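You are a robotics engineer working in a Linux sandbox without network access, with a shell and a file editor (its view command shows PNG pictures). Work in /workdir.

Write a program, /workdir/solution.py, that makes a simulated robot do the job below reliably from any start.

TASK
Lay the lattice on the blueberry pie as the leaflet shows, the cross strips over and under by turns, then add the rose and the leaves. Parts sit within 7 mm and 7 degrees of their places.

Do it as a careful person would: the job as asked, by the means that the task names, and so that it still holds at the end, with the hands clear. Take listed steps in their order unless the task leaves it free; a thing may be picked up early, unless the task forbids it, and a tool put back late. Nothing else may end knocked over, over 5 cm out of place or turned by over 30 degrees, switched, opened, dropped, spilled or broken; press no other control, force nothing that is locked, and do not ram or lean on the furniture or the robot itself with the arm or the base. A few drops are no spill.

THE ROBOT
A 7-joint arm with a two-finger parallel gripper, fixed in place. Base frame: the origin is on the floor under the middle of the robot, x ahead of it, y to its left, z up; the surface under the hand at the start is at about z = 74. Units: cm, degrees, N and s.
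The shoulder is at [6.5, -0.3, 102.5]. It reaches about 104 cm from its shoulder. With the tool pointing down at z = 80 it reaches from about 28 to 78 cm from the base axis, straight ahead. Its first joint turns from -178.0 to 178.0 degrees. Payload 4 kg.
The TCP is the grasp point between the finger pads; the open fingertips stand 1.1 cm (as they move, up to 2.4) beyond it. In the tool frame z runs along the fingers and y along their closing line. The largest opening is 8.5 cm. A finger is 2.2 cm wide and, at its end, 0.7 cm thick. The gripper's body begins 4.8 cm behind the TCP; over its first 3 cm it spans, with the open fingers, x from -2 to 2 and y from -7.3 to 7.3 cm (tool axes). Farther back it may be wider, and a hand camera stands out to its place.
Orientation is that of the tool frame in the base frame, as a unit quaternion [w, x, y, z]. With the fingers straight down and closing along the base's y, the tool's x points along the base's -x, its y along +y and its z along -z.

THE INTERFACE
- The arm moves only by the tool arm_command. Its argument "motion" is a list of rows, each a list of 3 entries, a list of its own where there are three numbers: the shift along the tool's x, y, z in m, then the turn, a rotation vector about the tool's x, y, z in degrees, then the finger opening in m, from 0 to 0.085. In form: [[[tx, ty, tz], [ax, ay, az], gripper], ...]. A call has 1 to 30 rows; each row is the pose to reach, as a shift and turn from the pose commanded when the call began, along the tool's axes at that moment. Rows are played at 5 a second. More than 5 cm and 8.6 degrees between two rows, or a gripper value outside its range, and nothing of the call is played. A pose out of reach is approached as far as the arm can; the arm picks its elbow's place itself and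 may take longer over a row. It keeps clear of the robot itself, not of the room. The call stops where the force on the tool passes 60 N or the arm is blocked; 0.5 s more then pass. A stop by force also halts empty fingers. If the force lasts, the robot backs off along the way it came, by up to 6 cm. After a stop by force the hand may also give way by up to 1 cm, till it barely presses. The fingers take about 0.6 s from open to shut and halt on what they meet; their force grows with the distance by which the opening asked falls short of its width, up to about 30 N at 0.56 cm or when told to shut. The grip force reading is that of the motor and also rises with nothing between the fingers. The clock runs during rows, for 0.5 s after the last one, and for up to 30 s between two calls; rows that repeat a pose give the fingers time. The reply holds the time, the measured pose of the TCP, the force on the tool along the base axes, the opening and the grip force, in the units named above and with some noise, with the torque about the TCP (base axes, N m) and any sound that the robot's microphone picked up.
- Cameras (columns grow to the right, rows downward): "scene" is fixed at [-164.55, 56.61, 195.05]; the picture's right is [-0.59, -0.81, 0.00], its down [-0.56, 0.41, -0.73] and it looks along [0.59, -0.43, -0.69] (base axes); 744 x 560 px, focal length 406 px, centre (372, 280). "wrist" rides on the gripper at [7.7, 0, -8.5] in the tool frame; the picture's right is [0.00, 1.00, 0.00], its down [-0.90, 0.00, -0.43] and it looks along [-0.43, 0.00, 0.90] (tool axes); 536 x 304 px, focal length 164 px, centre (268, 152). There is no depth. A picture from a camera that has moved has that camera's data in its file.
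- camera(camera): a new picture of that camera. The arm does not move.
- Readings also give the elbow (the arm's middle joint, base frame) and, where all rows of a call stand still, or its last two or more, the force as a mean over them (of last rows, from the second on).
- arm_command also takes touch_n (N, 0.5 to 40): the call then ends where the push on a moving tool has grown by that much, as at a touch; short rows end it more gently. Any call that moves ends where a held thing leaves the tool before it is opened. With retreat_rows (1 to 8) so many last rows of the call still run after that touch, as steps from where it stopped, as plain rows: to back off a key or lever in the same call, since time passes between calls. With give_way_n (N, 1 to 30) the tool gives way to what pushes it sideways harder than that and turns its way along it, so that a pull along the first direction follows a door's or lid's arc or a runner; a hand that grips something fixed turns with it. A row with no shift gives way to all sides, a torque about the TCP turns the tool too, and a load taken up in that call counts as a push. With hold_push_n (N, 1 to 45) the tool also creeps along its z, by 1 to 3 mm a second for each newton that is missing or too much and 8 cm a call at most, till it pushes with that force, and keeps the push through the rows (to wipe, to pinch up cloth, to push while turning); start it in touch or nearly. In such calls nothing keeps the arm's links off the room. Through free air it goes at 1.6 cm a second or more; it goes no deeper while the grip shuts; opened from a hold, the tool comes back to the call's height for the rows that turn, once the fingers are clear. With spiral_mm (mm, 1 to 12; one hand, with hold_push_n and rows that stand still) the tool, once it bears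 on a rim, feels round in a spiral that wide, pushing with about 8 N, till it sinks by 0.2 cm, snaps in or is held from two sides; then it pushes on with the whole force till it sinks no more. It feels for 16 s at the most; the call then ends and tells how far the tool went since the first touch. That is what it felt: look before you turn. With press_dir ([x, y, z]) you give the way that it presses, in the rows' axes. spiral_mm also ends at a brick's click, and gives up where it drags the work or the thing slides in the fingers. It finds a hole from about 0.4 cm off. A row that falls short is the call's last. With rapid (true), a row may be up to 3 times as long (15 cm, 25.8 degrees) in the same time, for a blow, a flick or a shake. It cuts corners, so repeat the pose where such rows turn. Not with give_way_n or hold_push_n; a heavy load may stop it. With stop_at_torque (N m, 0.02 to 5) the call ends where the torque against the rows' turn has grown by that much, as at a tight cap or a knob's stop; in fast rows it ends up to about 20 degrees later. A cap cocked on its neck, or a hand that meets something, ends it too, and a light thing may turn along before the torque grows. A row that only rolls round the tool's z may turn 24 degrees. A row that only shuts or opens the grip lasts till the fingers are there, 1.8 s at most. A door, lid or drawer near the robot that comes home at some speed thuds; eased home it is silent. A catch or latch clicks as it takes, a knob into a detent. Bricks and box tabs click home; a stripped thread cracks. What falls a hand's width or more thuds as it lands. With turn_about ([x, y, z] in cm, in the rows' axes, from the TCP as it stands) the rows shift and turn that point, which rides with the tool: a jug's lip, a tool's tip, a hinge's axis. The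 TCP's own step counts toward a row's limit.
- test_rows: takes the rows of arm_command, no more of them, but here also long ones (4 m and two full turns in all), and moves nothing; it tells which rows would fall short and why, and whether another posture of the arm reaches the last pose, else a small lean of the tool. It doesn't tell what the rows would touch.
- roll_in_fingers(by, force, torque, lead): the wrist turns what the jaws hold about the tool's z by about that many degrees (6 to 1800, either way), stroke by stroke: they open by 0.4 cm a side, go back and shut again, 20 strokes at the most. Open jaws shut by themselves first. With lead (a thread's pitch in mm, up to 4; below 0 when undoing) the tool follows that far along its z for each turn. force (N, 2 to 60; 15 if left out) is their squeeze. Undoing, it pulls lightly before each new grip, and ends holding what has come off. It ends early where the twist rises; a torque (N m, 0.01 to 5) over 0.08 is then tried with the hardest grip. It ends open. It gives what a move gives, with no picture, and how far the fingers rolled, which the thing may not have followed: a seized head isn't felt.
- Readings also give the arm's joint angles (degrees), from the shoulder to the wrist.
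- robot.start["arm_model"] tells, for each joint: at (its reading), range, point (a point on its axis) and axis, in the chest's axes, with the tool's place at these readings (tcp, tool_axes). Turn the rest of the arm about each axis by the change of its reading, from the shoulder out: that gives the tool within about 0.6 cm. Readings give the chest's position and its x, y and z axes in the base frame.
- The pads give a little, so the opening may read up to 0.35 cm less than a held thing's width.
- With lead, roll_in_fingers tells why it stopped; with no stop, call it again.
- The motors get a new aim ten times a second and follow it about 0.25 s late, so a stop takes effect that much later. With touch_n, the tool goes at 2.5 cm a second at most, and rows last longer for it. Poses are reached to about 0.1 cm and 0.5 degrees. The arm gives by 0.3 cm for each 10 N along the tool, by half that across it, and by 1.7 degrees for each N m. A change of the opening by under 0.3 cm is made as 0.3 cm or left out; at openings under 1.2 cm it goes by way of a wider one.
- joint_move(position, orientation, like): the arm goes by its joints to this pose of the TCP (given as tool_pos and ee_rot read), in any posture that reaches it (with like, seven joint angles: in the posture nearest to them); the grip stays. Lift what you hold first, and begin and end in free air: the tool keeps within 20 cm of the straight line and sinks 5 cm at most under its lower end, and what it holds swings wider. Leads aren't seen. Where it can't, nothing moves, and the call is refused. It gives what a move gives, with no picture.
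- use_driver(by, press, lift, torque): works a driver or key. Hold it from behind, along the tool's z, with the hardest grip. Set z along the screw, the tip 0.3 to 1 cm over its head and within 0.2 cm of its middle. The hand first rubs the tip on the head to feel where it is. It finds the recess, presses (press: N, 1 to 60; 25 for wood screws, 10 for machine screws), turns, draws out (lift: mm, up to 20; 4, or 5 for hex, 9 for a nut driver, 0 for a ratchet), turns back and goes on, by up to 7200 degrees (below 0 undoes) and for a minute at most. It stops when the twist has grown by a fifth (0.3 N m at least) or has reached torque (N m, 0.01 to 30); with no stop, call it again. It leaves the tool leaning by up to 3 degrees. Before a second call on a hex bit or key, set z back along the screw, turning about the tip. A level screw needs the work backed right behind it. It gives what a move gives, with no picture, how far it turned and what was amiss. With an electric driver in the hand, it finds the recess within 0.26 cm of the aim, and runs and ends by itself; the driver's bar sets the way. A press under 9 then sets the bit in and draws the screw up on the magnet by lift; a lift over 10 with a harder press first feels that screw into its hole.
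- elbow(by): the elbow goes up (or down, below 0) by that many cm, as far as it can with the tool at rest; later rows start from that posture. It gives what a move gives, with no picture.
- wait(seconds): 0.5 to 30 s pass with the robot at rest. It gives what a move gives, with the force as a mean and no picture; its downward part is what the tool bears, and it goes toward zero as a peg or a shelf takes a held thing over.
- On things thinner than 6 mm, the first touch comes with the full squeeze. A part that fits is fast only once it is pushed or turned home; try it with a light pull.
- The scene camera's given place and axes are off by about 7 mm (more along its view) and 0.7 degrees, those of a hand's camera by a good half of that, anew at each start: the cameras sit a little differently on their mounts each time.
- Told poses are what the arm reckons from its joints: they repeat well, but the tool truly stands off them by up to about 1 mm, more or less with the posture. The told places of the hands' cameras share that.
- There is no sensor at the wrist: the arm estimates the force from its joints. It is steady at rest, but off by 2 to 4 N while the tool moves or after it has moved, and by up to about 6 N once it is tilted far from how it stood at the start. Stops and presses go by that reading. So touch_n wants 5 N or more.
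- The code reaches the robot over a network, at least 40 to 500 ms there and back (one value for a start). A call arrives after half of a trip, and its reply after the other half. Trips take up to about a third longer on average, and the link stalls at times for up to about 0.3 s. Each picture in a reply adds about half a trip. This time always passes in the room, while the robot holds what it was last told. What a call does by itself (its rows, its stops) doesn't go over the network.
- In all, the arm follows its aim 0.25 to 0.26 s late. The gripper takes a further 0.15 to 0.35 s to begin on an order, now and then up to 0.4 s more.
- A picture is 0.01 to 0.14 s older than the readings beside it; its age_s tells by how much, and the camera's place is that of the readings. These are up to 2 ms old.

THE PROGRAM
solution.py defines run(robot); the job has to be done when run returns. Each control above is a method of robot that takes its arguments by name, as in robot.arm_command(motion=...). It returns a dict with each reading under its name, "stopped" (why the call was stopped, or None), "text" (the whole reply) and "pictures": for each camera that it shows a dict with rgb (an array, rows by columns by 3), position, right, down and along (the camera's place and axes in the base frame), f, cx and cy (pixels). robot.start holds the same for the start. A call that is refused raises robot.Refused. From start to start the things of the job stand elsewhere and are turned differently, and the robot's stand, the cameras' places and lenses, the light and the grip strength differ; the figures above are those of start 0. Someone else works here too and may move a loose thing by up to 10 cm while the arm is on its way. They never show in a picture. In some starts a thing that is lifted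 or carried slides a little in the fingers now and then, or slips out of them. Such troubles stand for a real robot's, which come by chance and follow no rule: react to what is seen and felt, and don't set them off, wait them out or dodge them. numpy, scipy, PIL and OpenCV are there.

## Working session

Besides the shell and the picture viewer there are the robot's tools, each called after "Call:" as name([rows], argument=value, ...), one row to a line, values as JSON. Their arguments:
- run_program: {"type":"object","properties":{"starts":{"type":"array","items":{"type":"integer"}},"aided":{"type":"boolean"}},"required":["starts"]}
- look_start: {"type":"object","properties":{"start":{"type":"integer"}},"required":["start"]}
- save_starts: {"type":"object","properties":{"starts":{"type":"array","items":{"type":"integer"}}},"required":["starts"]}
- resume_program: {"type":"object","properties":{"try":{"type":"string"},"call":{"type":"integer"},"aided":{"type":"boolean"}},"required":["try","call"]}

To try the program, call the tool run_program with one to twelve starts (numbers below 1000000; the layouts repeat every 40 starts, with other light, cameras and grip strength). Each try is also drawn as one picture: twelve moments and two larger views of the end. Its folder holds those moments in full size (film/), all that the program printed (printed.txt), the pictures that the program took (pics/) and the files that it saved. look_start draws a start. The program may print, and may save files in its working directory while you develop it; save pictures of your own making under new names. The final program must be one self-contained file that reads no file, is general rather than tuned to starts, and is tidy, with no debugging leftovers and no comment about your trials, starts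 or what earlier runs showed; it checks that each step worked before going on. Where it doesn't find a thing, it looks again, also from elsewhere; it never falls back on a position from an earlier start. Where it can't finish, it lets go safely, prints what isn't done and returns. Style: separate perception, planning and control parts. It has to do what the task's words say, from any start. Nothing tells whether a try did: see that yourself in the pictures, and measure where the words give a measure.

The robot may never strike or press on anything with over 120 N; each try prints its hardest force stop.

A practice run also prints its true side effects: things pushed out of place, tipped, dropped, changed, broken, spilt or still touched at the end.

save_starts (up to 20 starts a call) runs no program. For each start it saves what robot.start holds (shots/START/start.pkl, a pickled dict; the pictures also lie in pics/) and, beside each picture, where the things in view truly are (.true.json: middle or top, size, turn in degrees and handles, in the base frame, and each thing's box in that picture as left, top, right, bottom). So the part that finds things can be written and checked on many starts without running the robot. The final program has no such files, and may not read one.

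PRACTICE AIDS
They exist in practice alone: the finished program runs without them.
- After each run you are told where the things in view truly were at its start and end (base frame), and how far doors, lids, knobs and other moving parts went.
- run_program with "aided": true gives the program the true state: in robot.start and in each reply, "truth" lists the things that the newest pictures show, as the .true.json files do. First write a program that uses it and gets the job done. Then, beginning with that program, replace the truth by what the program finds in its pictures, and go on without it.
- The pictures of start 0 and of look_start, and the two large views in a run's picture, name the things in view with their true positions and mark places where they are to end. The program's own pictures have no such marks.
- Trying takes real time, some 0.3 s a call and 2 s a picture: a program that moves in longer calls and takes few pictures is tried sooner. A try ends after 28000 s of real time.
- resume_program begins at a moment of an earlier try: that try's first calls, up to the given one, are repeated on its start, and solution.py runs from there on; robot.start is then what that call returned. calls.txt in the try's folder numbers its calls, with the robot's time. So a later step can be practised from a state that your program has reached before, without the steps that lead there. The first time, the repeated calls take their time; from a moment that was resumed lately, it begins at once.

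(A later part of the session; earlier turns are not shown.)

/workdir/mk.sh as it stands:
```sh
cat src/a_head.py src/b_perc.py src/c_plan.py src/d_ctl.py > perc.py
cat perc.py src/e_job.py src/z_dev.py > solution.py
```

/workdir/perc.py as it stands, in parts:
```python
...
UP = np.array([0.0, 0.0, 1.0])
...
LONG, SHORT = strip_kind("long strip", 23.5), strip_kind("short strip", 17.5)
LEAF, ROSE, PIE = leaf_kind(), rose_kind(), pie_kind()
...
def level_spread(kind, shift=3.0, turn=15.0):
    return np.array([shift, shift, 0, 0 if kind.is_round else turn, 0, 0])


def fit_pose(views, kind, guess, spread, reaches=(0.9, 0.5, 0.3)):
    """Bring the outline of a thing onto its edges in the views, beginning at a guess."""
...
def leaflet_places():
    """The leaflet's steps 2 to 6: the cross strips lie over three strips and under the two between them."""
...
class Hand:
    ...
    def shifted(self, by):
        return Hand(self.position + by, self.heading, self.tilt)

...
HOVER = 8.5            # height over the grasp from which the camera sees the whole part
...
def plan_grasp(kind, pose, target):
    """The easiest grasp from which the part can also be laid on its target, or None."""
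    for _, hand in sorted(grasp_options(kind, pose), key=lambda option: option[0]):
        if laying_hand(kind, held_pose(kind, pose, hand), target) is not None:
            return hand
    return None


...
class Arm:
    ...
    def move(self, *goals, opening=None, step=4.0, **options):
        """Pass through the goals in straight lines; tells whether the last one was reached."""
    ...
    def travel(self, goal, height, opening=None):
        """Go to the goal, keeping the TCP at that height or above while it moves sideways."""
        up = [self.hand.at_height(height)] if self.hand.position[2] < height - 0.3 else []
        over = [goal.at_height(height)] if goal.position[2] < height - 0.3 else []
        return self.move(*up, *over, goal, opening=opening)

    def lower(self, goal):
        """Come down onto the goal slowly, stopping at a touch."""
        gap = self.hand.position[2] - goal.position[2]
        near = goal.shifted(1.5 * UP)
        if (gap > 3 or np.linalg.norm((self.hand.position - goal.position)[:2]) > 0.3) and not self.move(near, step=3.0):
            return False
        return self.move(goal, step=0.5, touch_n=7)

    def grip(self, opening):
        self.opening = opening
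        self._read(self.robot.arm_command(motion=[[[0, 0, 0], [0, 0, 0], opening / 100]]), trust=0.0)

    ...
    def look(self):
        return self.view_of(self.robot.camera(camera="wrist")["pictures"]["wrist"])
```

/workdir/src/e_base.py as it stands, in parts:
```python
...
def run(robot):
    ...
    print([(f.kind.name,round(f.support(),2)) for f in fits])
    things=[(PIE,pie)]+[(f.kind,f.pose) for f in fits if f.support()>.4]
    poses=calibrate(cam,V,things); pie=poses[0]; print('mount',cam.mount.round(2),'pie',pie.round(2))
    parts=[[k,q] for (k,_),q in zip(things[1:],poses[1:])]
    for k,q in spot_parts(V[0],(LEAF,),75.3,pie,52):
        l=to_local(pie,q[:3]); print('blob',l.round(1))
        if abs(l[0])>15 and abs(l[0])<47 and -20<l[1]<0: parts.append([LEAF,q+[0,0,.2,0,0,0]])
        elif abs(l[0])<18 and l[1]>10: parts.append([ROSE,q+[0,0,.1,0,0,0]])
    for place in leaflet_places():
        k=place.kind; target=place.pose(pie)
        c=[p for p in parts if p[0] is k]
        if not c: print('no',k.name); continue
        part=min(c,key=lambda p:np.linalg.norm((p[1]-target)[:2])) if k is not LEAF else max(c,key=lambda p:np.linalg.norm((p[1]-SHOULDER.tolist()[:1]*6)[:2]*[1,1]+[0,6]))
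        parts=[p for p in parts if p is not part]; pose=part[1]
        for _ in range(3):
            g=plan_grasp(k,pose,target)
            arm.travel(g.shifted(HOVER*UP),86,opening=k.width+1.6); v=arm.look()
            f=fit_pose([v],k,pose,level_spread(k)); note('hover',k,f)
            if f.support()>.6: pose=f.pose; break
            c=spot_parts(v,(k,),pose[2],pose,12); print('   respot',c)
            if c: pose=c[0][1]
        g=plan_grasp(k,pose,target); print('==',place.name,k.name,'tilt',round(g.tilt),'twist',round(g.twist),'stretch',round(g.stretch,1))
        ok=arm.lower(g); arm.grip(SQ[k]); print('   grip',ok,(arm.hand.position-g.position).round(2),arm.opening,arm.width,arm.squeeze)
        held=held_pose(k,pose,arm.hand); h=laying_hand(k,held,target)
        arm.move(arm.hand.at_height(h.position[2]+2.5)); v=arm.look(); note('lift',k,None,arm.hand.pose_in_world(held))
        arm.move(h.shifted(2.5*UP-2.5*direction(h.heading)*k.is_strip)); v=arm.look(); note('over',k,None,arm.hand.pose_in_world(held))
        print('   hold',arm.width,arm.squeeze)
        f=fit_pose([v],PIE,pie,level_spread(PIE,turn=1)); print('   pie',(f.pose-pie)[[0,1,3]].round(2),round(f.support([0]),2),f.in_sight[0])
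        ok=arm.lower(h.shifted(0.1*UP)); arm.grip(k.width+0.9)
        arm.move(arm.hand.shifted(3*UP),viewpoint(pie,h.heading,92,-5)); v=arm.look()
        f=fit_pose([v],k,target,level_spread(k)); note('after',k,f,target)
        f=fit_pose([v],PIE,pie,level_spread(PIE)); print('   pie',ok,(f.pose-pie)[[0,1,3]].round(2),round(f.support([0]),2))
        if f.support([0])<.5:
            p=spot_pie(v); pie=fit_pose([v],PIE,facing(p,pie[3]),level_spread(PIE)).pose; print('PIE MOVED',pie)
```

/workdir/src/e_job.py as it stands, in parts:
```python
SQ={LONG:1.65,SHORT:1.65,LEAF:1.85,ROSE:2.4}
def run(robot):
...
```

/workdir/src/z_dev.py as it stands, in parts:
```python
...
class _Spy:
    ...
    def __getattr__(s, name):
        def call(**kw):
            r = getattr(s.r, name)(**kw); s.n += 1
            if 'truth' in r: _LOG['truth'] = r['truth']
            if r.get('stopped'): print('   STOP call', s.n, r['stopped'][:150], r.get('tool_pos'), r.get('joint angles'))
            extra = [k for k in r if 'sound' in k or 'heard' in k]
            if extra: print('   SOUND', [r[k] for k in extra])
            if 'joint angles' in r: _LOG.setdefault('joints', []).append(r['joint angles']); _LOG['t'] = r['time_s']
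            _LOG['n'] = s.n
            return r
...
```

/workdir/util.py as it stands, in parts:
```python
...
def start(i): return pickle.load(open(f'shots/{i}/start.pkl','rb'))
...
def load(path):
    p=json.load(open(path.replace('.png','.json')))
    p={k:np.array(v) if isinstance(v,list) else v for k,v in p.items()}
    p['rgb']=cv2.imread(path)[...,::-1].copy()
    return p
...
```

```bash
cd /workdir && for s in 2 3; do echo "### $s"; grep -v -E "^blob|^\[" runs/008_start$s/log.txt | sed 's/np.float64//g; s/np.True_/T/g; s/np.False_/F/g' | cut -c1-170; done
```

```text
### 2
mount [-0.15  0.29  0.22  0.4   0.48 -0.06] pie [46.41  6.48 78.8  90.25  0.    0.  ]
== short strip slow 0 deep 0 [ 44.3  -35.07  77.47]
   2.05 [(1.96, 2.2, 0.5), (1.96, 3.0, 0.5), (1.96, 2.8, 0.4), (T, 1.96, 2.8)]
   STOP call 22 stopped in row 1: the held thing left the tool; the commanded pose is now the measured one [44.32, -35.06, 79.01] [-51.6, 46.3, -15.2, 89.8, 15.5, 45.9, 3
   2.0 [(1.6, 19.5, -0.1), (2.04, 0.0, -0.8), (2.04, 0.0, -0.8), (False, 2.04, 0.1)]
   1.95 [(1.96, 0.1, -0.7), (1.96, 0.0, -0.7), (1.96, 0.0, -0.7), (T, 1.96, 0.0)]
   1.9 [(1.96, 0.0, 0.2), (1.96, 0.0, 0.2), (1.96, 0.2, 0.3), (T, 1.96, 0.0)]
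   end #7 short strip fit [44.28, -35.02, 75.5, 3.29, 0.0, 0.0] sup [14, 22, 10, 10]/[63, 63, 10, 10] | true-fit [0.12, 0.02, 0.0] -0.3 | true-exp [0.08, 0.06, 0.0] -0.1 
== short strip slow 0 deep 0 [ 44.09 -30.1   77.4 ]
   STOP call 47 stopped in row 1: the held thing left the tool; the commanded pose is now the measured one [44.05, -30.08, 79.03] [-47.6, 42.9, -14.1, 97.5, 14.4, 41.2, 2
   1.85 [(1.56, 20.6, 1.5), (1.88, 0.1, 0.9), (1.88, 0.1, 0.8), (False, 1.88, 0.0)]
   1.8 [(1.84, 1.3, -0.6), (1.84, 0.5, -0.7), (1.84, 0.7, -0.8), (T, 1.8, 0.2)]
   1.75 [(1.76, 1.6, 1.8), (1.76, 1.1, 1.9), (1.76, 1.2, 1.7), (T, 1.76, 1.6)]
   end #10 short strip fit [44.14, -30.04, 75.5, 3.44, 0.0, 0.0] sup [33, 34, 10, 10]/[63, 63, 10, 10] | true-fit [0.15, -0.07, 0.0] -0.4 | true-exp [0.24, -0.01, 0.0] -0
== long strip slow 1 deep 0 [ 45.47 -25.04  77.48]
   1.85 [(1.8, 7.2, 1.4), (1.8, 7.0, 1.7), (1.8, 6.6, 1.8), (T, 1.8, 6.3)]
   STOP call 75 stopped in row 7: the held thing left the tool; the commanded pose is now the measured one [45.46, -25.03, 77.41] [-40.4, 43.0, -12.1, 101.3, 14.0, 37.3, 
   1.8 [(1.84, 0.0, 0.1), (1.84, 0.0, 0.2), (1.84, 0.1, 0.2), (T, 1.84, 0.0)]
   1.75 [(1.72, 0.0, 0.0), (1.72, 0.1, 0.0), (1.72, 0.0, 0.0), (T, 1.72, 0.0)]
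   1.7 [(1.72, 0.0, -1.1), (1.72, 0.0, -1.1), (1.72, 0.0, -1.1), (T, 1.72, 0.0)]
   1.65 [(1.64, 0.1, 0.2), (1.64, 0.1, 0.2), (1.64, 0.0, 0.3), (T, 1.64, 0.0)]
   end #12 long strip fit [43.84, -25.21, 75.5, 1.73, 0.0, 0.0] sup [16, 44, 10, 10]/[85, 85, 10, 10] | true-fit [0.16, 0.11, 0.0] 1.3 | true-exp [0.16, -0.01, 0.0] -0.1 
== long strip slow 0 deep 0.35 [ 46.16 -19.97  77.11]
   2.15 [(2.16, 0.5, 0.9), (2.16, 0.0, 0.9), (2.16, 0.7, 0.9), (T, 2.2, 1.1)]
   2.1 [(2.08, 0.5, 0.3), (2.08, 0.9, 0.3), (2.08, 0.6, 0.3), (T, 2.08, 1.1)]
   2.05 [(1.96, 3.2, -0.1), (1.96, 3.1, -0.2), (1.96, 2.5, -0.2), (T, 1.96, 2.4)]
   STOP call 123 stopped in row 1: the held thing left the tool; the commanded pose is now the measured one [46.18, -20.04, 77.13] [-34.7, 41.8, -12.0, 105.3, 14.1, 34.4,
   2.0 [(1.96, 0.0, -2.2), (1.96, 0.1, -2.1), (1.96, 0.0, -2.1), (T, 1.96, 0.1)]
   1.95 [(1.96, 0.1, 0.3), (1.96, 0.0, 0.3), (1.96, 0.1, 0.3), (T, 1.96, 0.0)]
   1.9 [(1.88, 0.3, -0.1), (1.88, 0.1, -0.1), (1.88, 0.1, -0.2), (T, 1.88, 0.6)]
   1.8 [(1.8, 0.4, 1.1), (1.8, 0.7, 1.0), (1.8, 0.9, 1.0), (T, 1.8, 0.4)]
   end #14 long strip fit [43.58, -20.15, 75.5, 3.12, 0.0, 0.0] sup [55, 58, 10, 10]/[85, 85, 10, 10] | true-fit [0.12, 0.04, 0.0] -0.1 | true-exp [0.13, 0.02, 0.0] -0.1 
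== leaf slow 0 deep 0 [ 60.68 -24.29  77.45]
   2.25 [(2.16, 2.6, 1.2), (2.16, 2.6, 1.4), (2.16, 2.2, 1.6), (T, 2.16, 1.9)]
   STOP call 162 stopped in row 1: the held thing left the tool; the commanded pose is now the measured one [60.66, -24.22, 79.08] [-19.4, 53.3, 9.2, 71.1, -8.8, 56.2, -5
   2.2 [(1.72, 15.4, 2.5), (2.2, 0.0, 0.1), (2.2, 0.1, 0.0), (False, 2.2, 0.0)]
   2.15 [(2.2, 0.0, -1.2), (2.2, 0.1, -1.1), (2.2, 0.1, -1.2), (T, 2.2, 0.1)]
   2.1 [(2.12, 0.2, 0.5), (2.12, 0.3, 0.8), (2.12, 0.0, 0.7), (T, 2.08, 0.1)]
   2.05 [(2.0, 0.4, 1.0), (2.0, 0.0, 1.2), (2.0, 0.3, 1.0), (T, 2.0, 0.0)]
   2.0 [(2.04, 0.2, -0.2), (2.0, 0.4, 0.2), (2.04, 0.4, -0.1), (T, 2.0, 0.0)]
   1.95 [(1.92, 0.6, 0.3), (1.92, 0.0, 0.5), (1.92, 0.0, 0.3), (T, 1.92, 0.1)]
   end #17 leaf fit [59.81, -24.59, 75.5, 90.51, 0.0, 0.0] sup [8, 20]/[28, 28] | true-fit [-0.01, -0.19, -0.2] -7.5 | true-exp [-0.26, 0.7, -0.2] -11.4 tilt 31
== leaf slow 1 deep 0 [ 60.65 -16.93  77.4 ]
   STOP call 202 stopped in row 7: the held thing left the tool; the commanded pose is now the measured one [60.63, -16.85, 77.42] [-12.3, 51.9, 9.1, 78.3, -9.0, 50.6, -6
   2.1 [(2.12, 0.1, -0.1), (2.12, 0.0, -0.1), (2.12, 0.1, -0.2), (T, 2.12, 0.1)]
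   2.05 [(2.08, 0.5, 2.2), (2.08, 0.4, 2.2), (2.08, 0.1, 2.2), (T, 2.04, 0.1)]
   2.0 [(2.0, 0.5, 0.9), (2.0, 0.2, 1.0), (2.0, 0.2, 1.1), (T, 1.96, 0.2)]
   1.95 [(2.0, 0.3, 1.5), (2.0, 0.1, 1.8), (2.0, 0.1, 1.2), (T, 2.0, 0.1)]
   1.9 [(1.92, 0.3, 1.6), (1.92, 0.3, 1.6), (1.92, 0.7, 1.6), (T, 1.92, 0.0)]
   end #19 leaf fit [59.91, -17.65, 75.5, 91.64, 0.0, 0.0] sup [25, 4]/[28, 28] | true-fit [0.46, 0.1, -0.2] -12.6 | true-exp [-0.25, 0.86, -0.2] -15.9 tilt 29
### 3
mount [ 0.08 -0.07 -0.06 -0.07 -0.15  0.06] pie [46.57 11.52 78.8  90.    0.    0.  ]
== short strip slow 0 deep 0 [ 41.09 -30.53  77.46]
   2.05 [(2.07, 0.9, -0.1), (2.07, 0.8, 0.1), (2.07, 1.0, 0.1), (T, 2.07, 1.1)]
   2.0 [(2.03, 1.2, 0.2), (2.03, 1.4, 0.1), (2.03, 1.2, 0.4), (T, 2.03, 1.1)]
   1.95 [(1.96, 2.4, 0.0), (1.96, 2.5, 0.4), (1.96, 2.6, 0.2), (T, 1.96, 2.9)]
   1.9 [(1.92, 3.0, 1.4), (1.92, 3.3, 1.4), (1.92, 3.9, 1.4), (T, 1.92, 3.2)]
   end #6 short strip fit [41.22, -30.59, 75.5, -1.31, 0.0, 0.0] sup [62, 62, 10, 10]/[63, 63, 10, 10] | true-fit [-0.02, -0.01, 0.0] 0.3 | true-exp [0.06, -0.02, 0.0] -0
== short strip slow 0 deep 0 [ 41.28 -25.62  77.44]
   STOP call 43 stopped in row 1: the held thing left the tool; the commanded pose is now the measured one [41.28, -25.62, 77.48] [-43.2, 40.2, -10.3, 107.7, 11.9, 33.3, 
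   1.85 [(2.07, 0.9, -1.0), (1.88, 0.6, -1.0), (1.88, 0.8, -0.8), (T, 1.88, 0.8)]
   1.8 [(1.84, 0.6, 0.4), (1.84, 0.7, 0.4), (1.84, 1.1, 0.3), (T, 1.84, 0.7)]
   1.75 [(1.77, 1.2, -0.9), (1.81, 1.2, -0.8), (1.81, 1.5, -0.6), (T, 1.77, 1.5)]
   end #8 short strip fit [41.33, -25.61, 75.5, -1.32, 0.0, 0.0] sup [52, 55, 10, 10]/[63, 63, 10, 10] | true-fit [-0.03, 0.01, 0.0] 0.3 | true-exp [0.01, -0.01, 0.0] -0.
== long strip slow 1 deep 0 [ 42.91 -20.62  77.48]
   STOP call 67 stopped in row 7: the held thing left the tool; the commanded pose is now the measured one [42.92, -20.61, 77.52] [-36.0, 39.1, -9.5, 110.4, 11.2, 31.4, 1
   1.85 [(2.2, 0.2, -0.1), (1.88, 0.7, 0.0), (1.88, 1.0, -0.1), (T, 1.88, 1.8)]
   1.8 [(1.81, 2.3, 0.6), (1.81, 2.1, 0.5), (1.81, 2.2, 0.6), (T, 1.81, 3.0)]
   1.75 [(1.81, 2.6, -0.5), (1.81, 2.9, -0.4), (1.81, 2.9, -0.4), (T, 1.81, 3.0)]
   STOP call 83 stopped in row 4: the held thing left the tool; the commanded pose is now the measured one [42.99, -20.66, 77.45] [-35.8, 39.2, -9.1, 110.2, 10.8, 31.5, 1
   STOP call 85 stopped in row 7: the held thing left the tool; the commanded pose is now the measured one [42.99, -20.66, 77.48] [-35.8, 39.1, -9.1, 110.2, 10.8, 31.5, 1
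   1.7 [(1.77, 0.1, 1.1), (1.81, 0.5, 1.0), (1.81, 1.1, 0.8), (T, 1.81, 0.8)]
   STOP call 91 stopped in row 7: the held thing left the tool; the commanded pose is now the measured one [42.95, -20.63, 77.52] [-35.7, 39.0, -9.0, 110.4, 10.7, 31.3, 1
   1.65 [(1.73, 0.1, 0.3), (1.73, 0.5, 0.2), (1.77, 0.9, -0.1), (T, 1.77, 0.7)]
   end #10 long strip fit [41.47, -20.6, 75.5, -1.21, 0.0, 0.0] sup [56, 42, 10, 0]/[85, 85, 10, 10] | true-fit [0.03, -0.0, 0.0] 0.2 | true-exp [0.13, 0.0, 0.0] -0.1 til
== long strip slow 0 deep 0.35 [ 44.1  -15.64  77.12]
   2.15 [(2.17, 1.0, 1.7), (2.17, 1.0, 1.5), (2.17, 0.4, 1.5), (T, 2.2, 0.8)]
   2.1 [(2.13, 1.0, 0.3), (2.13, 1.2, 0.3), (2.13, 1.3, 0.4), (T, 2.13, 0.5)]
   2.05 [(2.07, 1.1, 1.3), (2.07, 2.0, 1.2), (2.07, 1.5, 1.1), (T, 2.07, 0.8)]
   2.0 [(2.03, 1.7, 0.5), (2.03, 1.5, 1.1), (2.03, 1.6, 0.8), (T, 2.03, 1.7)]
   1.95 [(1.99, 2.0, 0.1), (1.99, 2.1, 0.0), (1.99, 2.0, -0.1), (T, 1.99, 1.8)]
   STOP call 131 stopped in row 3: the held thing left the tool; the commanded pose is now the measured one [44.09, -15.69, 77.14] [-28.3, 38.6, -8.1, 112.6, 10.1, 29.5, 
   STOP call 136 stopped in row 1: the held thing left the tool; the commanded pose is now the measured one [44.04, -15.63, 78.68] [-28.7, 36.7, -8.7, 112.2, 9.6, 31.8, 1
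   1.9 [(1.88, 15.7, 3.1), (1.96, 0.1, -0.8), (1.96, 0.5, -0.7), (False, 1.96, 0.8)]
   1.8 [(1.84, 1.4, -0.7), (1.84, 1.2, -1.0), (1.84, 1.2, -1.0), (T, 1.84, 1.1)]
   end #13 long strip fit [41.53, -15.58, 75.5, -0.79, 0.0, 0.0] sup [79, 83, 10, 10]/[85, 85, 10, 10] | true-fit [-0.03, -0.02, 0.0] -0.2 | true-exp [0.01, -0.02, 0.0] -
== leaf slow 0 deep 0 [ 58.25 -20.85  77.49]
   2.25 [(2.28, 1.0, -0.4), (2.28, 0.8, -0.4), (2.28, 0.9, -0.4), (T, 2.28, 0.9)]
   2.2 [(2.24, 1.2, 0.5), (2.24, 1.7, 0.7), (2.24, 1.3, 0.9), (T, 2.24, 1.3)]
   2.15 [(2.2, 1.9, 1.0), (2.2, 1.9, 1.0), (2.2, 1.4, 1.0), (T, 2.2, 1.4)]
   2.1 [(2.17, 2.4, 1.3), (2.17, 2.9, 1.2), (2.17, 2.9, 1.4), (T, 2.17, 2.7)]
   2.05 [(2.17, 2.5, 0.5), (2.17, 2.2, 0.7), (2.17, 1.9, 0.7), (T, 2.17, 3.2)]
   STOP call 182 stopped in row 1: the held thing left the tool; the commanded pose is now the measured one [58.14, -20.79, 77.49] [-14.8, 50.8, 12.8, 81.2, -13.2, 49.4, 
   2.0 [(2.39, 0.0, -0.2), (2.03, 0.8, -0.4), (2.03, 0.8, -0.2), (T, 2.03, 0.6)]
   1.95 [(1.96, 1.3, 0.5), (1.96, 0.6, 0.5), (1.96, 0.5, 0.6), (T, 1.96, 0.5)]
   end #15 leaf fit [58.2, -20.76, 75.5, 90.76, 0.0, 0.0] sup [23, 26]/[28, 28] | true-fit [-0.04, 0.1, 0.0] -2.8 | true-exp [0.02, 0.11, 0.0] -1.8 tilt 0
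== leaf slow 1 deep 0 [ 58.3  -13.47  77.44]
   2.1 [(2.17, 2.0, 2.8), (2.17, 1.9, 2.9), (2.17, 2.3, 2.7), (T, 2.17, 2.1)]
   STOP call 206 stopped in row 7: the held thing left the tool; the commanded pose is now the measured one [58.3, -13.45, 77.46] [-6.7, 48.9, 13.6, 86.0, -14.2, 46.9, -6
   2.05 [(2.13, 0.0, 0.6), (2.13, 0.1, 0.6), (2.13, 0.3, 0.4), (T, 2.13, 0.3)]
   2.0 [(2.03, 0.8, 0.7), (2.03, 1.2, 0.7), (2.03, 0.1, 0.6), (T, 2.03, 0.5)]
   1.95 [(1.99, 1.0, 0.3), (1.99, 1.4, 0.3), (1.99, 1.0, 0.1), (T, 1.99, 1.0)]
   1.9 [(1.96, 1.8, 0.3), (1.96, 1.6, 0.2), (1.96, 1.3, 0.2), (T, 1.96, 1.2)]
   end #17 leaf fit [58.29, -13.52, 75.5, 89.95, 0.0, 0.0] sup [23, 24]/[28, 28] | true-fit [0.02, 0.09, 0.0] -1.0 | true-exp [-0.04, 0.11, 0.0] -0.8 tilt 0
```

```bash
cd /workdir && python3 - <<'E'
s=open('src/e_base.py').read()
head=s[:s.index("    for place in leaflet_places():")]
body='''
    def rd(r): return (r['time_s'],r['gripper_width'], r['grasp_force'])
    r=robot.test_rows(motion=[[[0,0,0],[0,0,0],.05]]); print(list(r.keys()), r['text'])
    has='gripper_width' in r
    def poll(n):
        return [rd(robot.test_rows(motion=[[[0,0,0],[0,0,0],.05]]) if has else robot.camera(camera='wrist')) for _ in range(n)]
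    strips=[p for p in parts if p[0].is_strip]; strips.sort(key=lambda p: p[1][1])
    T=[(strips[0],[2.12,2.08,2.04,2.0]),(strips[1],[1.9]),(strips[2],[1.65]),(strips[3],[1.5])]
    for (k,pose),cmds in T:
        g=plan_grasp(k,pose,pose)
        arm.travel(g.shifted(HOVER*UP),84,opening=k.width+1.6); v=arm.look()
        pose=fit_pose([v],k,pose,level_spread(k)).pose; g=plan_grasp(k,pose,pose)
        arm.lower(g); print('==',k.name,arm.hand.position)
        for c in cmds:
            arm.grip(8.0)
            r=robot.arm_command(motion=[[[0.0005,0,0],[0,0,0],c/100]]); arm.opening=c
            out=[rd(r)]+poll(10)+[rd(robot.wait(seconds=1))]
            print('  ',c,' '.join(f'{t-out[0][0]:.2f}:{w}/{f}' for t,w,f in out))
        arm.grip(k.width+1.6)
        arm.move(g.shifted(HOVER*UP))
'''
open('src/e_job.py','w').write(head+body)
E
sh mk.sh; python3 -c "
import pickle
for i in range(20):
    s=pickle.load(open(f'shots/{i}/start.pkl','rb')); print(i,s['gripper_width'],end='; ')
print(s.keys())
"; grep -A1 hold runs/007_start{4,9}/log.txt | grep hold | grep -E " 0\.[0-9]$"
```

```text
0 8.53; 1 8.53; 2 8.52; 3 8.51; 4 8.52; 5 8.52; 6 8.52; 7 8.52; 8 8.53; 9 8.53; 10 8.53; 11 8.53; 12 8.51; 13 8.53; 14 8.53; 15 8.53; 16 8.52; 17 8.52; 18 8.5; 19 8.51; dict_keys(['stopped', 'text', 'time_s', 'tool_pos', 'ee_rot', 'ft_force', 'wrist_torque', 'gripper_width', 'grasp_force', 'joint angles', 'elbow', 'chest position', 'chest axes', 'pictures', 'arm_model'])
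runs/007_start4/log.txt:   hold 1.85 0.0
runs/007_start4/log.txt:   hold 1.92 0.7
runs/007_start4/log.txt:   hold 1.89 0.0
runs/007_start4/log.txt:   hold 1.89 0.1
runs/007_start9/log.txt:   hold 1.64 0.1
runs/007_start9/log.txt:   hold 1.83 0.0
```

Call:
run_program(starts=[2,4], aided=true)

```text
start 2: the program ran to its end; ended at 41 s after 16 calls; force stops 0; side effects: lat under0 is still touched; picture: runs/009_start2/film.png
truly, at the start (base frame, cm): short frozen strip middle [44.4, -35.1, 75.2], turned 3.0 degrees; long frozen strip middle [43.9, -25.1, 75.2], turned 3.0 degrees; short frozen strip middle [44.2, -30.1, 75.2], turned 3.0 degrees; short frozen strip middle [41.4, 46.6, 75.2], turned 1.0 degrees; long frozen strip middle [43.7, -20.1, 75.2], turned 3.0 degrees; long frozen strip middle [43.5, -15.1, 75.2], turned 3.0 degrees; long frozen strip middle [41.6, 36.6, 75.2], turned 1.0 degrees; short frozen strip middle [41.5, 41.6, 75.2], turned 1.0 degrees; long frozen strip middle [41.7, 31.6, 75.2], turned 1.0 degrees; long frozen strip middle [41.8, 26.6, 75.2], turned 1.0 degrees; pastry leaf middle [58.3, 44.3, 75.2], turned -89.0 degrees; pastry leaf middle [58.4, 37.0, 75.2], turned -89.0 degrees; pastry leaf middle [58.6, 29.6, 75.2], turned -89.0 degrees; pastry leaf middle [60.4, -16.9, 75.2], turned -87.0 degrees; pastry leaf middle [60.7, -24.3, 75.2], turned -87.0 degrees; pastry leaf middle [61.1, -31.7, 75.2], turned -87.0 degrees
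truly, at the end (base frame, cm): short frozen strip middle [44.4, -35.1, 75.2], turned 3.0 degrees; long frozen strip middle [43.9, -25.1, 75.2], turned 3.0 degrees; short frozen strip middle [44.2, -30.1, 75.2], turned 3.0 degrees; long frozen strip middle [43.7, -20.1, 75.2], turned 3.0 degrees; long frozen strip middle [43.5, -15.1, 75.2], turned 3.0 degrees; long frozen strip middle [41.6, 36.6, 75.2], turned 1.0 degrees; long frozen strip middle [41.7, 31.6, 75.2], turned 1.0 degrees; long frozen strip middle [41.8, 26.6, 75.2], turned 1.0 degrees; pastry leaf middle [61.1, -31.7, 75.2], turned -87.0 degrees; pastry rose middle [30.2, 1.4, 74.7], turned -90.0 degrees; brown macaron middle [38.3, -43.1, 76.5], turned -90.0 degrees; freezer rack middle [47.7, -24.9, 74.5], turned -87.0 degrees; pink macaron middle [32.7, -43.1, 76.5], turned -90.0 degrees; brown macaron middle [38.3, -49.7, 76.5], turned -90.0 degrees; pink macaron middle [32.7, -49.7, 76.5], turned -90.0 degrees; macaron holder middle [35.5, -53.0, 74.6], turned -90.0 degrees
joints [ -53.6   12.8  -51.9   86.2    2.    43.8 -110.6] [ 25.2  47.8  10.9 107.6  18.2  72.4  67.7] time 40.9 cpu 11 pics 6

start 4: the program ran to its end; ended at 39 s after 16 calls; force stops 0; side effects: lat under0 is still touched; picture: runs/009_start4/film.png
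truly, at the start (base frame, cm): short frozen strip middle [67.3, 9.6, 75.2], turned 45.0 degrees; long frozen strip middle [60.2, 16.7, 75.2], turned 45.0 degrees; short frozen strip middle [63.7, 13.2, 75.2], turned 45.0 degrees; short frozen strip middle [6.5, 67.3, 75.2], turned 45.0 degrees; long frozen strip middle [56.7, 20.2, 75.2], turned 45.0 degrees; long frozen strip middle [53.1, 23.8, 75.2], turned 45.0 degrees; long frozen strip middle [13.5, 60.2, 75.2], turned 45.0 degrees; short frozen strip middle [10.0, 63.8, 75.2], turned 45.0 degrees; long frozen strip middle [17.0, 56.7, 75.2], turned 45.0 degrees; long frozen strip middle [20.6, 53.1, 75.2], turned 45.0 degrees; pastry leaf middle [20.2, 77.3, 75.2], turned -45.0 degrees; pastry leaf middle [25.4, 72.1, 75.2], turned -45.0 degrees; pastry leaf middle [30.6, 66.8, 75.2], turned -45.0 degrees; pastry leaf middle [66.9, 33.8, 75.2], turned -45.0 degrees; pastry leaf middle [72.1, 28.6, 75.2], turned -45.0 degrees; pastry leaf middle [77.3, 23.3, 75.2], turned -45.0 degrees
truly, at the end (base frame, cm): short frozen strip middle [67.2, 9.6, 75.3], turned 45.0 degrees; long frozen strip middle [60.2, 16.7, 75.2], turned 45.0 degrees; short frozen strip middle [63.7, 13.2, 75.2], turned 45.0 degrees; short frozen strip middle [6.5, 67.3, 75.2], turned 45.0 degrees; long frozen strip middle [56.7, 20.2, 75.2], turned 45.0 degrees; long frozen strip middle [53.1, 23.8, 75.2], turned 45.0 degrees; long frozen strip middle [13.5, 60.2, 75.2], turned 45.0 degrees; short frozen strip middle [10.0, 63.8, 75.2], turned 45.0 degrees; long frozen strip middle [17.0, 56.7, 75.2], turned 45.0 degrees; long frozen strip middle [20.6, 53.1, 75.2], turned 45.0 degrees; pastry leaf middle [20.2, 77.3, 75.2],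 turned -45.0 degrees; pastry leaf middle [25.4, 72.1, 75.2], turned -45.0 degrees; pastry leaf middle [30.6, 66.8, 75.2], turned -45.0 degrees; pastry rose middle [34.3, 21.7, 74.7], turned 90.0 degrees; brown macaron middle [68.2, 0.2, 76.5], turned -45.0 degrees; freezer rack middle [62.9, 19.4, 74.5], turned -45.0 degrees
joints [ 11.6  28.7 -23.8  60.6 -14.1  57.5 -90.8] [79.3 57.3 37.8 82.5  3.5 80.2 81.1] time 38.8 cpu 11 pics 6
```

```bash
cd /workdir && for s in 2 4; do echo "### $s"; grep -v -E "^blob|^\[\(" runs/009_start$s/log.txt | cut -c1-400; done
```

```text
### 2
mount [-0.13  0.3   0.21  0.41  0.43 -0.01] pie [46.4   6.47 78.8  90.18  0.    0.  ]
['stopped', 'text', 'every row is in reach', 'truth', 'pictures'] every row is in reach
== short strip [ 44.26 -35.07  77.4 ]
Traceback (most recent call last):
  File "solution.py", line 756, in run
    _run(_Spy(robot))
    ~~~~^^^^^^^^^^^^^
  File "solution.py", line 705, in run
    out=[rd(r)]+poll(10)+[rd(robot.wait(seconds=1))]
                ~~~~^^^^
  File "solution.py", line 694, in poll
    return [rd(robot.test_rows(motion=[[[0,0,0],[0,0,0],.05]]) if has else robot.camera(camera='wrist')) for _ in range(n)]
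            ~~^^^^^^^^^^^^^^^^^^^^^^^^^^^^^^^^^^^^^^^^^^^^^^^^^^^^^^^^^^^^^^^^^^^^^^^^^^^^^^^^^^^^^^^^^^
  File "solution.py", line 690, in rd
    def rd(r): return (r['time_s'],r['gripper_width'], r['grasp_force'])
                       ~^^^^^^^^^^
KeyError: 'time_s'

### 4
mount [-0.65  0.19  0.11 -0.37 -0.22 -0.41] pie [ 38.86  41.11  78.8  135.22   0.     0.  ]
['stopped', 'text', 'every row is in reach', 'truth', 'pictures'] every row is in reach
== short strip [67.25  9.66 77.47]
Traceback (most recent call last):
  File "solution.py", line 756, in run
    _run(_Spy(robot))
    ~~~~^^^^^^^^^^^^^
  File "solution.py", line 705, in run
    out=[rd(r)]+poll(10)+[rd(robot.wait(seconds=1))]
                ~~~~^^^^
  File "solution.py", line 694, in poll
    return [rd(robot.test_rows(motion=[[[0,0,0],[0,0,0],.05]]) if has else robot.camera(camera='wrist')) for _ in range(n)]
            ~~^^^^^^^^^^^^^^^^^^^^^^^^^^^^^^^^^^^^^^^^^^^^^^^^^^^^^^^^^^^^^^^^^^^^^^^^^^^^^^^^^^^^^^^^^^
  File "solution.py", line 690, in rd
    def rd(r): return (r['time_s'],r['gripper_width'], r['grasp_force'])
                       ~^^^^^^^^^^
KeyError: 'time_s'
```

```bash
cd /workdir && python3 - <<'E'
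s=open('src/e_base.py').read()
head=s[:s.index("    for place in leaflet_places():")]
body='''
    def rd(r): return f"{r['gripper_width']}/{r['grasp_force']}"+('!' if r['stopped'] else '')
    strips=[p for p in parts if p[0].is_strip]; strips.sort(key=lambda p: p[1][1])
    T=[(strips[0],3.8,0),(strips[1],3.8,1),(strips[2],6.0,1),(strips[3],8.0,1),(strips[4],2.6,1)]
    for (k,pose),wide,quick in T:
        g=plan_grasp(k,pose,pose)
        arm.travel(g.shifted(HOVER*UP),84,opening=k.width+1.6); v=arm.look()
        pose=fit_pose([v],k,pose,level_spread(k)).pose; g=plan_grasp(k,pose,pose)
        arm.lower(g); print('==',k.name,wide,quick,arm.hand.position); sg=1
        for c in np.arange(2.15,1.6,-0.035):
            arm.grip(wide); sg=-sg
            rs=[robot.arm_command(motion=[[[0.0004*sg*quick,0,0],[0,0,0],c/100]])]; arm.opening=c
            rs+=[robot.wait(seconds=.5) for _ in range(3)]
            print(f'  {c:.3f}',' '.join(rd(r) for r in rs))
            if any(r['stopped'] for r in rs) or (c<1.95 and rs[-1]['grasp_force']<.9): break
        arm.grip(k.width+1.6)
        arm.move(g.shifted(HOVER*UP))
'''
open('src/e_job.py','w').write(head+body)
s=open('src/z_dev.py').read()
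s=s.replace("print('   STOP call', s.n, r['stopped'][:150], r.get('tool_pos'), r.get('joint angles'))","print('   STOP call', s.n, r['stopped'][:70], r.get('tool_pos'))")
open('src/z_dev.py','w').write(s)
E
sh mk.sh
```

```text
(no output)
```

Call:
run_program(starts=[2,4])

```text
start 2: the program ran to its end; ended at 296 s after 223 calls; force stops 0; side effects: lat under0 broken; lat under2 broken; lat under4 broken; lat cross1 broken; lat cross2 broken; picture: runs/010_start2/film.png
truly, at the start (base frame, cm): short frozen strip middle [44.4, -35.1, 75.2], turned 3.0 degrees; long frozen strip middle [43.9, -25.1, 75.2], turned 3.0 degrees; short frozen strip middle [44.2, -30.1, 75.2], turned 3.0 degrees; short frozen strip middle [41.4, 46.6, 75.2], turned 1.0 degrees; long frozen strip middle [43.7, -20.1, 75.2], turned 3.0 degrees; long frozen strip middle [43.5, -15.1, 75.2], turned 3.0 degrees; long frozen strip middle [41.6, 36.6, 75.2], turned 1.0 degrees; short frozen strip middle [41.5, 41.6, 75.2], turned 1.0 degrees; long frozen strip middle [41.7, 31.6, 75.2], turned 1.0 degrees; long frozen strip middle [41.8, 26.6, 75.2], turned 1.0 degrees; pastry leaf middle [58.3, 44.3, 75.2], turned -89.0 degrees; pastry leaf middle [58.4, 37.0, 75.2], turned -89.0 degrees; pastry leaf middle [58.6, 29.6, 75.2], turned -89.0 degrees; pastry leaf middle [60.4, -16.9, 75.2], turned -87.0 degrees; pastry leaf middle [60.7, -24.3, 75.2], turned -87.0 degrees; pastry leaf middle [61.1, -31.7, 75.2], turned -87.0 degrees
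truly, at the end (base frame, cm): short frozen strip middle [44.4, -35.2, 75.2], turned 3.0 degrees; long frozen strip middle [43.8, -25.1, 75.2], turned 3.0 degrees; short frozen strip middle [44.0, -30.1, 75.2], turned 3.0 degrees; short frozen strip middle [41.4, 46.6, 75.2], turned 1.0 degrees; long frozen strip middle [43.7, -20.1, 75.2], turned 3.0 degrees; long frozen strip middle [43.4, -15.1, 75.2], turned 3.0 degrees; long frozen strip middle [41.6, 36.6, 75.2], turned 1.0 degrees; short frozen strip middle [41.5, 41.6, 75.2], turned 1.0 degrees; long frozen strip middle [41.7, 31.6, 75.2], turned 1.0 degrees; long frozen strip middle [41.8, 26.6, 75.2], turned 1.0 degrees; pastry leaf middle [58.4, 37.0, 75.2], turned -89.0 degrees; pastry leaf middle [58.6, 29.6, 75.2], turned -89.0 degrees; pastry leaf middle [60.4, -16.9, 75.2], turned -87.0 degrees; pastry leaf middle [60.7, -24.3, 75.2], turned -87.0 degrees; pastry leaf middle [61.1, -31.7, 75.2], turned -87.0 degrees; pastry rose middle [30.2, 1.4, 74.7], turned -90.0 degrees
joints [ -53.    12.6  -51.8   86.     1.7   31.2 -110.3] [ 25.2  48.   10.9 111.3  18.2  72.2  68. ] time 296.4 cpu 12 pics 10

start 4: the program ran to its end; ended at 237 s after 183 calls; force stops 0; side effects: lat under2 broken; lat under4 broken; lat cross2 broken; picture: runs/010_start4/film.png
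truly, at the start (base frame, cm): short frozen strip middle [67.3, 9.6, 75.2], turned 45.0 degrees; long frozen strip middle [60.2, 16.7, 75.2], turned 45.0 degrees; short frozen strip middle [63.7, 13.2, 75.2], turned 45.0 degrees; short frozen strip middle [6.5, 67.3, 75.2], turned 45.0 degrees; long frozen strip middle [56.7, 20.2, 75.2], turned 45.0 degrees; long frozen strip middle [53.1, 23.8, 75.2], turned 45.0 degrees; long frozen strip middle [13.5, 60.2, 75.2], turned 45.0 degrees; short frozen strip middle [10.0, 63.8, 75.2], turned 45.0 degrees; long frozen strip middle [17.0, 56.7, 75.2], turned 45.0 degrees; long frozen strip middle [20.6, 53.1, 75.2], turned 45.0 degrees; pastry leaf middle [20.2, 77.3, 75.2], turned -45.0 degrees; pastry leaf middle [25.4, 72.1, 75.2], turned -45.0 degrees; pastry leaf middle [30.6, 66.8, 75.2], turned -45.0 degrees; pastry leaf middle [66.9, 33.8, 75.2], turned -45.0 degrees; pastry leaf middle [72.1, 28.6, 75.2], turned -45.0 degrees; pastry leaf middle [77.3, 23.3, 75.2], turned -45.0 degrees
truly, at the end (base frame, cm): short frozen strip middle [67.3, 9.6, 75.2], turned 45.0 degrees; long frozen strip middle [60.1, 16.7, 75.2], turned 45.0 degrees; short frozen strip middle [63.7, 13.2, 75.2], turned 45.0 degrees; short frozen strip middle [6.5, 67.3, 75.2], turned 45.0 degrees; long frozen strip middle [56.7, 20.3, 75.2], turned 45.0 degrees; long frozen strip middle [53.1, 23.7, 75.2], turned 45.0 degrees; long frozen strip middle [13.5, 60.2, 75.2], turned 45.0 degrees; short frozen strip middle [10.0, 63.8, 75.2], turned 45.0 degrees; long frozen strip middle [17.0, 56.7, 75.2], turned 45.0 degrees; long frozen strip middle [20.6, 53.1, 75.2], turned 45.0 degrees; pastry leaf middle [20.2, 77.3, 75.2],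 turned -45.0 degrees; pastry leaf middle [25.4, 72.1, 75.2], turned -45.0 degrees; pastry leaf middle [30.6, 66.8, 75.2], turned -45.0 degrees; pastry rose middle [34.3, 21.7, 74.7], turned 90.0 degrees; freezer rack middle [62.9, 19.4, 74.5], turned -45.0 degrees; blueberry pie middle [38.9, 41.0, 76.4], turned -45.0 degrees
joints [ 11.4  29.  -22.8  60.7 -13.6  46.1 -91. ] [79.  57.2 37.1 85.2  2.6 80.6 81.8] time 236.9 cpu 11 pics 10
```

```bash
cd /workdir && for s in 2 4; do echo "### $s"; grep -v -E "^blob|^\[\(|STOP" runs/010_start$s/log.txt | cut -c1-200; done
```

```text
### 2
mount [-0.15  0.29  0.21  0.41  0.48 -0.13] pie [46.41  6.48 78.8  90.32  0.    0.  ]
== short strip 3.8 0 [ 44.38 -35.13  77.49]
  2.150 2.2/0.4 2.2/0.6 2.2/1.1 2.2/0.6
  2.115 2.16/0.9 2.16/1.0 2.12/0.8 2.12/1.2
  2.080 2.16/1.2 2.16/1.6 2.16/1.1 2.12/0.5
  2.045 1.96/2.3 1.96/2.6 1.96/3.1 1.96/3.1
  2.010 2.04/0.1! 2.04/0.1 2.04/0.1 2.04/0.1
== short strip 3.8 1 [ 44.07 -30.11  77.44]
  2.150 2.2/0.7 2.2/0.8 2.2/0.6 2.2/0.8
  2.115 2.12/1.2 2.12/0.9 2.12/0.4 2.12/0.9
  2.080 2.16/0.3 2.12/1.3 2.16/1.0 2.12/0.7
  2.045 2.08/1.1 2.08/1.7 2.08/1.6 2.08/1.3
  2.010 2.04/1.6 2.04/2.0 2.04/1.5 2.04/2.0
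  1.975 1.52/17.4 1.96/0.1 1.96/0.1 1.96/0.0
  1.940 1.96/0.1 1.96/0.0 1.96/0.0 1.96/0.0
== long strip 6.0 1 [ 45.47 -25.05  77.49]
  2.150 2.2/0.4 2.2/0.8 2.2/0.3 2.2/0.5
  2.115 2.12/1.4 2.12/0.9 2.12/1.1 2.16/1.1
  2.080 2.16/1.1 2.16/1.3 2.16/0.8 2.16/0.8
  2.045 1.96/3.2 1.96/2.6 1.96/2.7 1.96/2.5
  2.010 1.96/3.2 1.96/2.8 1.96/2.9 1.96/2.9
  1.975 2.0/2.1 2.0/1.4 2.0/2.1 2.0/2.3
  1.940 1.92/3.1 1.92/3.2 1.92/3.4 1.92/3.2
  1.905 1.88/4.0 1.88/3.7 1.88/3.6 1.88/4.0
  1.870 1.92/0.1! 1.92/0.0 1.92/0.0 1.92/0.0
== long strip 8.0 1 [ 45.13 -20.02  77.46]
  2.150 2.2/0.4 2.2/0.8 2.2/0.5 2.2/0.1
  2.115 2.16/0.9 2.16/1.3 2.16/1.0 2.16/0.6
  2.080 2.16/0.8 2.16/1.2 2.12/0.6 2.12/0.5
  2.045 2.04/1.4 2.04/1.2 2.04/1.4 2.04/1.3
  2.010 1.92/3.6 1.92/3.4 1.92/3.5 1.92/3.8
  1.975 1.92/3.4 1.92/3.6 1.92/3.8 1.92/3.7
  1.940 1.92/3.9 1.92/3.1 1.92/2.3 1.92/3.3
  1.905 1.96/2.7 1.96/2.9 1.96/2.7 1.96/2.7
  1.870 1.88/0.1! 1.88/0.1 1.88/0.1 1.88/0.1
== long strip 2.6 1 [ 45.   -15.03  77.46]
  2.150 2.2/0.5 2.2/0.3 2.2/0.3 2.2/0.1
  2.115 2.12/0.5 2.12/1.3 2.12/1.0 2.12/0.9
  2.080 1.96/2.1 1.96/2.3 1.96/2.9 1.96/2.7
  2.045 1.96/2.7 1.96/2.4 1.96/2.3 1.96/3.4
  2.010 1.96/3.0 1.96/3.2 1.96/2.6 1.96/2.7
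  1.975 2.0/2.1 2.0/2.0 2.0/2.6 2.0/2.0
  1.940 1.92/0.0! 1.92/0.0 1.92/0.0 1.92/0.0
### 4
mount [-0.65  0.19  0.11 -0.35 -0.21 -0.42] pie [ 38.86  41.12  78.8  135.23   0.     0.  ]
== short strip 3.8 0 [67.26  9.63 77.49]
  2.150 2.2/0.7 2.2/1.4 2.2/1.6 2.2/0.8
  2.115 2.12/0.9 2.12/0.7 2.12/1.2 2.12/0.6
  2.080 2.16/1.8 2.2/1.0 2.16/1.5 2.2/1.4
  2.045 2.04/0.1! 2.04/0.0 2.04/0.1 2.04/0.0
== short strip 3.8 1 [63.74 13.21 77.45]
  2.150 2.2/0.1 2.2/0.6 2.2/0.6 2.2/0.7
  2.115 2.16/0.6 2.16/1.1 2.16/0.9 2.12/0.7
  2.080 2.08/1.1 2.08/1.2 2.08/0.8 2.08/1.2
  2.045 2.04/0.0! 2.04/0.0 2.04/0.1 2.04/0.1
== long strip 6.0 1 [61.23 17.89 77.41]
  2.150 2.16/0.9 2.2/0.9 2.2/1.0 2.2/0.9
  2.115 2.12/0.8 2.12/1.0 2.12/0.9 2.12/1.1
  2.080 2.16/1.4 2.16/1.2 2.16/1.0 2.16/0.7
  2.045 2.08/1.2 2.12/1.3 2.12/1.2 2.08/0.8
  2.010 2.04/0.8 2.04/1.1 2.04/1.3 2.04/0.9
  1.975 1.96/2.3 1.96/2.2 1.96/2.4 1.96/2.8
  1.940 1.96/1.6 1.96/2.4 1.96/2.5 1.96/2.5
  1.905 1.96/2.3 1.96/2.1 1.96/2.1 1.96/2.8
  1.870 1.96/1.6 1.96/2.9 1.96/2.2 1.96/2.5
  1.835 1.89/3.5 1.92/3.2 1.92/3.4 1.89/3.8
  1.800 1.92/3.6 1.92/3.1 1.92/2.6 1.92/2.5
  1.765 1.76/0.1! 1.79/1.3 1.79/0.9 1.79/0.4
== long strip 8.0 1 [57.75 21.41 77.47]
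  2.150 2.2/1.1 2.2/1.1 2.2/1.4 2.2/0.4
  2.115 2.2/0.7 2.2/1.3 2.2/0.7 2.2/0.5
  2.080 2.2/1.0 2.2/1.2 2.12/1.0 2.12/1.0
  2.045 2.04/0.1! 2.04/0.1 2.04/0.2 2.04/0.0
== long strip 2.6 1 [54.21 25.01 77.44]
  2.150 2.2/1.4 2.2/1.0 2.2/0.8 2.2/0.8
  2.115 2.16/1.1 2.16/1.1 2.16/1.2 2.16/1.4
  2.080 2.08/1.4 2.08/0.9 2.08/0.8 2.08/0.7
  2.045 1.96/2.3 1.96/2.4 1.96/2.9 1.96/2.2
  2.010 2.04/0.0! 2.04/0.1 2.04/0.0 2.04/0.1
```

```bash
cd /workdir && python3 - <<'E'
s=open('src/e_base.py').read()
s=s.replace("SQ={LONG:1.65,SHORT:1.65,LEAF:1.85,ROSE:2.4}","SQ={LONG:2.12,SHORT:2.12,LEAF:2.32,ROSE:2.92}")
s=s.replace("        ok=arm.lower(g); arm.grip(SQ[k]);","""        ok=arm.lower(g)
        if k is ROSE:
            for c in np.arange(3.05,2.6,-.03):
                arm.grip(3.6); arm.grip(c); F=[robot.wait(seconds=.5)['grasp_force'] for _ in range(4)]; print('   probe',round(c,2),arm.width,F)
                if np.mean(F)>.85: break
            SQ[k]=c; arm.grip(3.6)
        arm.grip(SQ[k]);""")
open('src/e_job.py','w').write(s)
E
sh mk.sh
```

```text
(no output)
```

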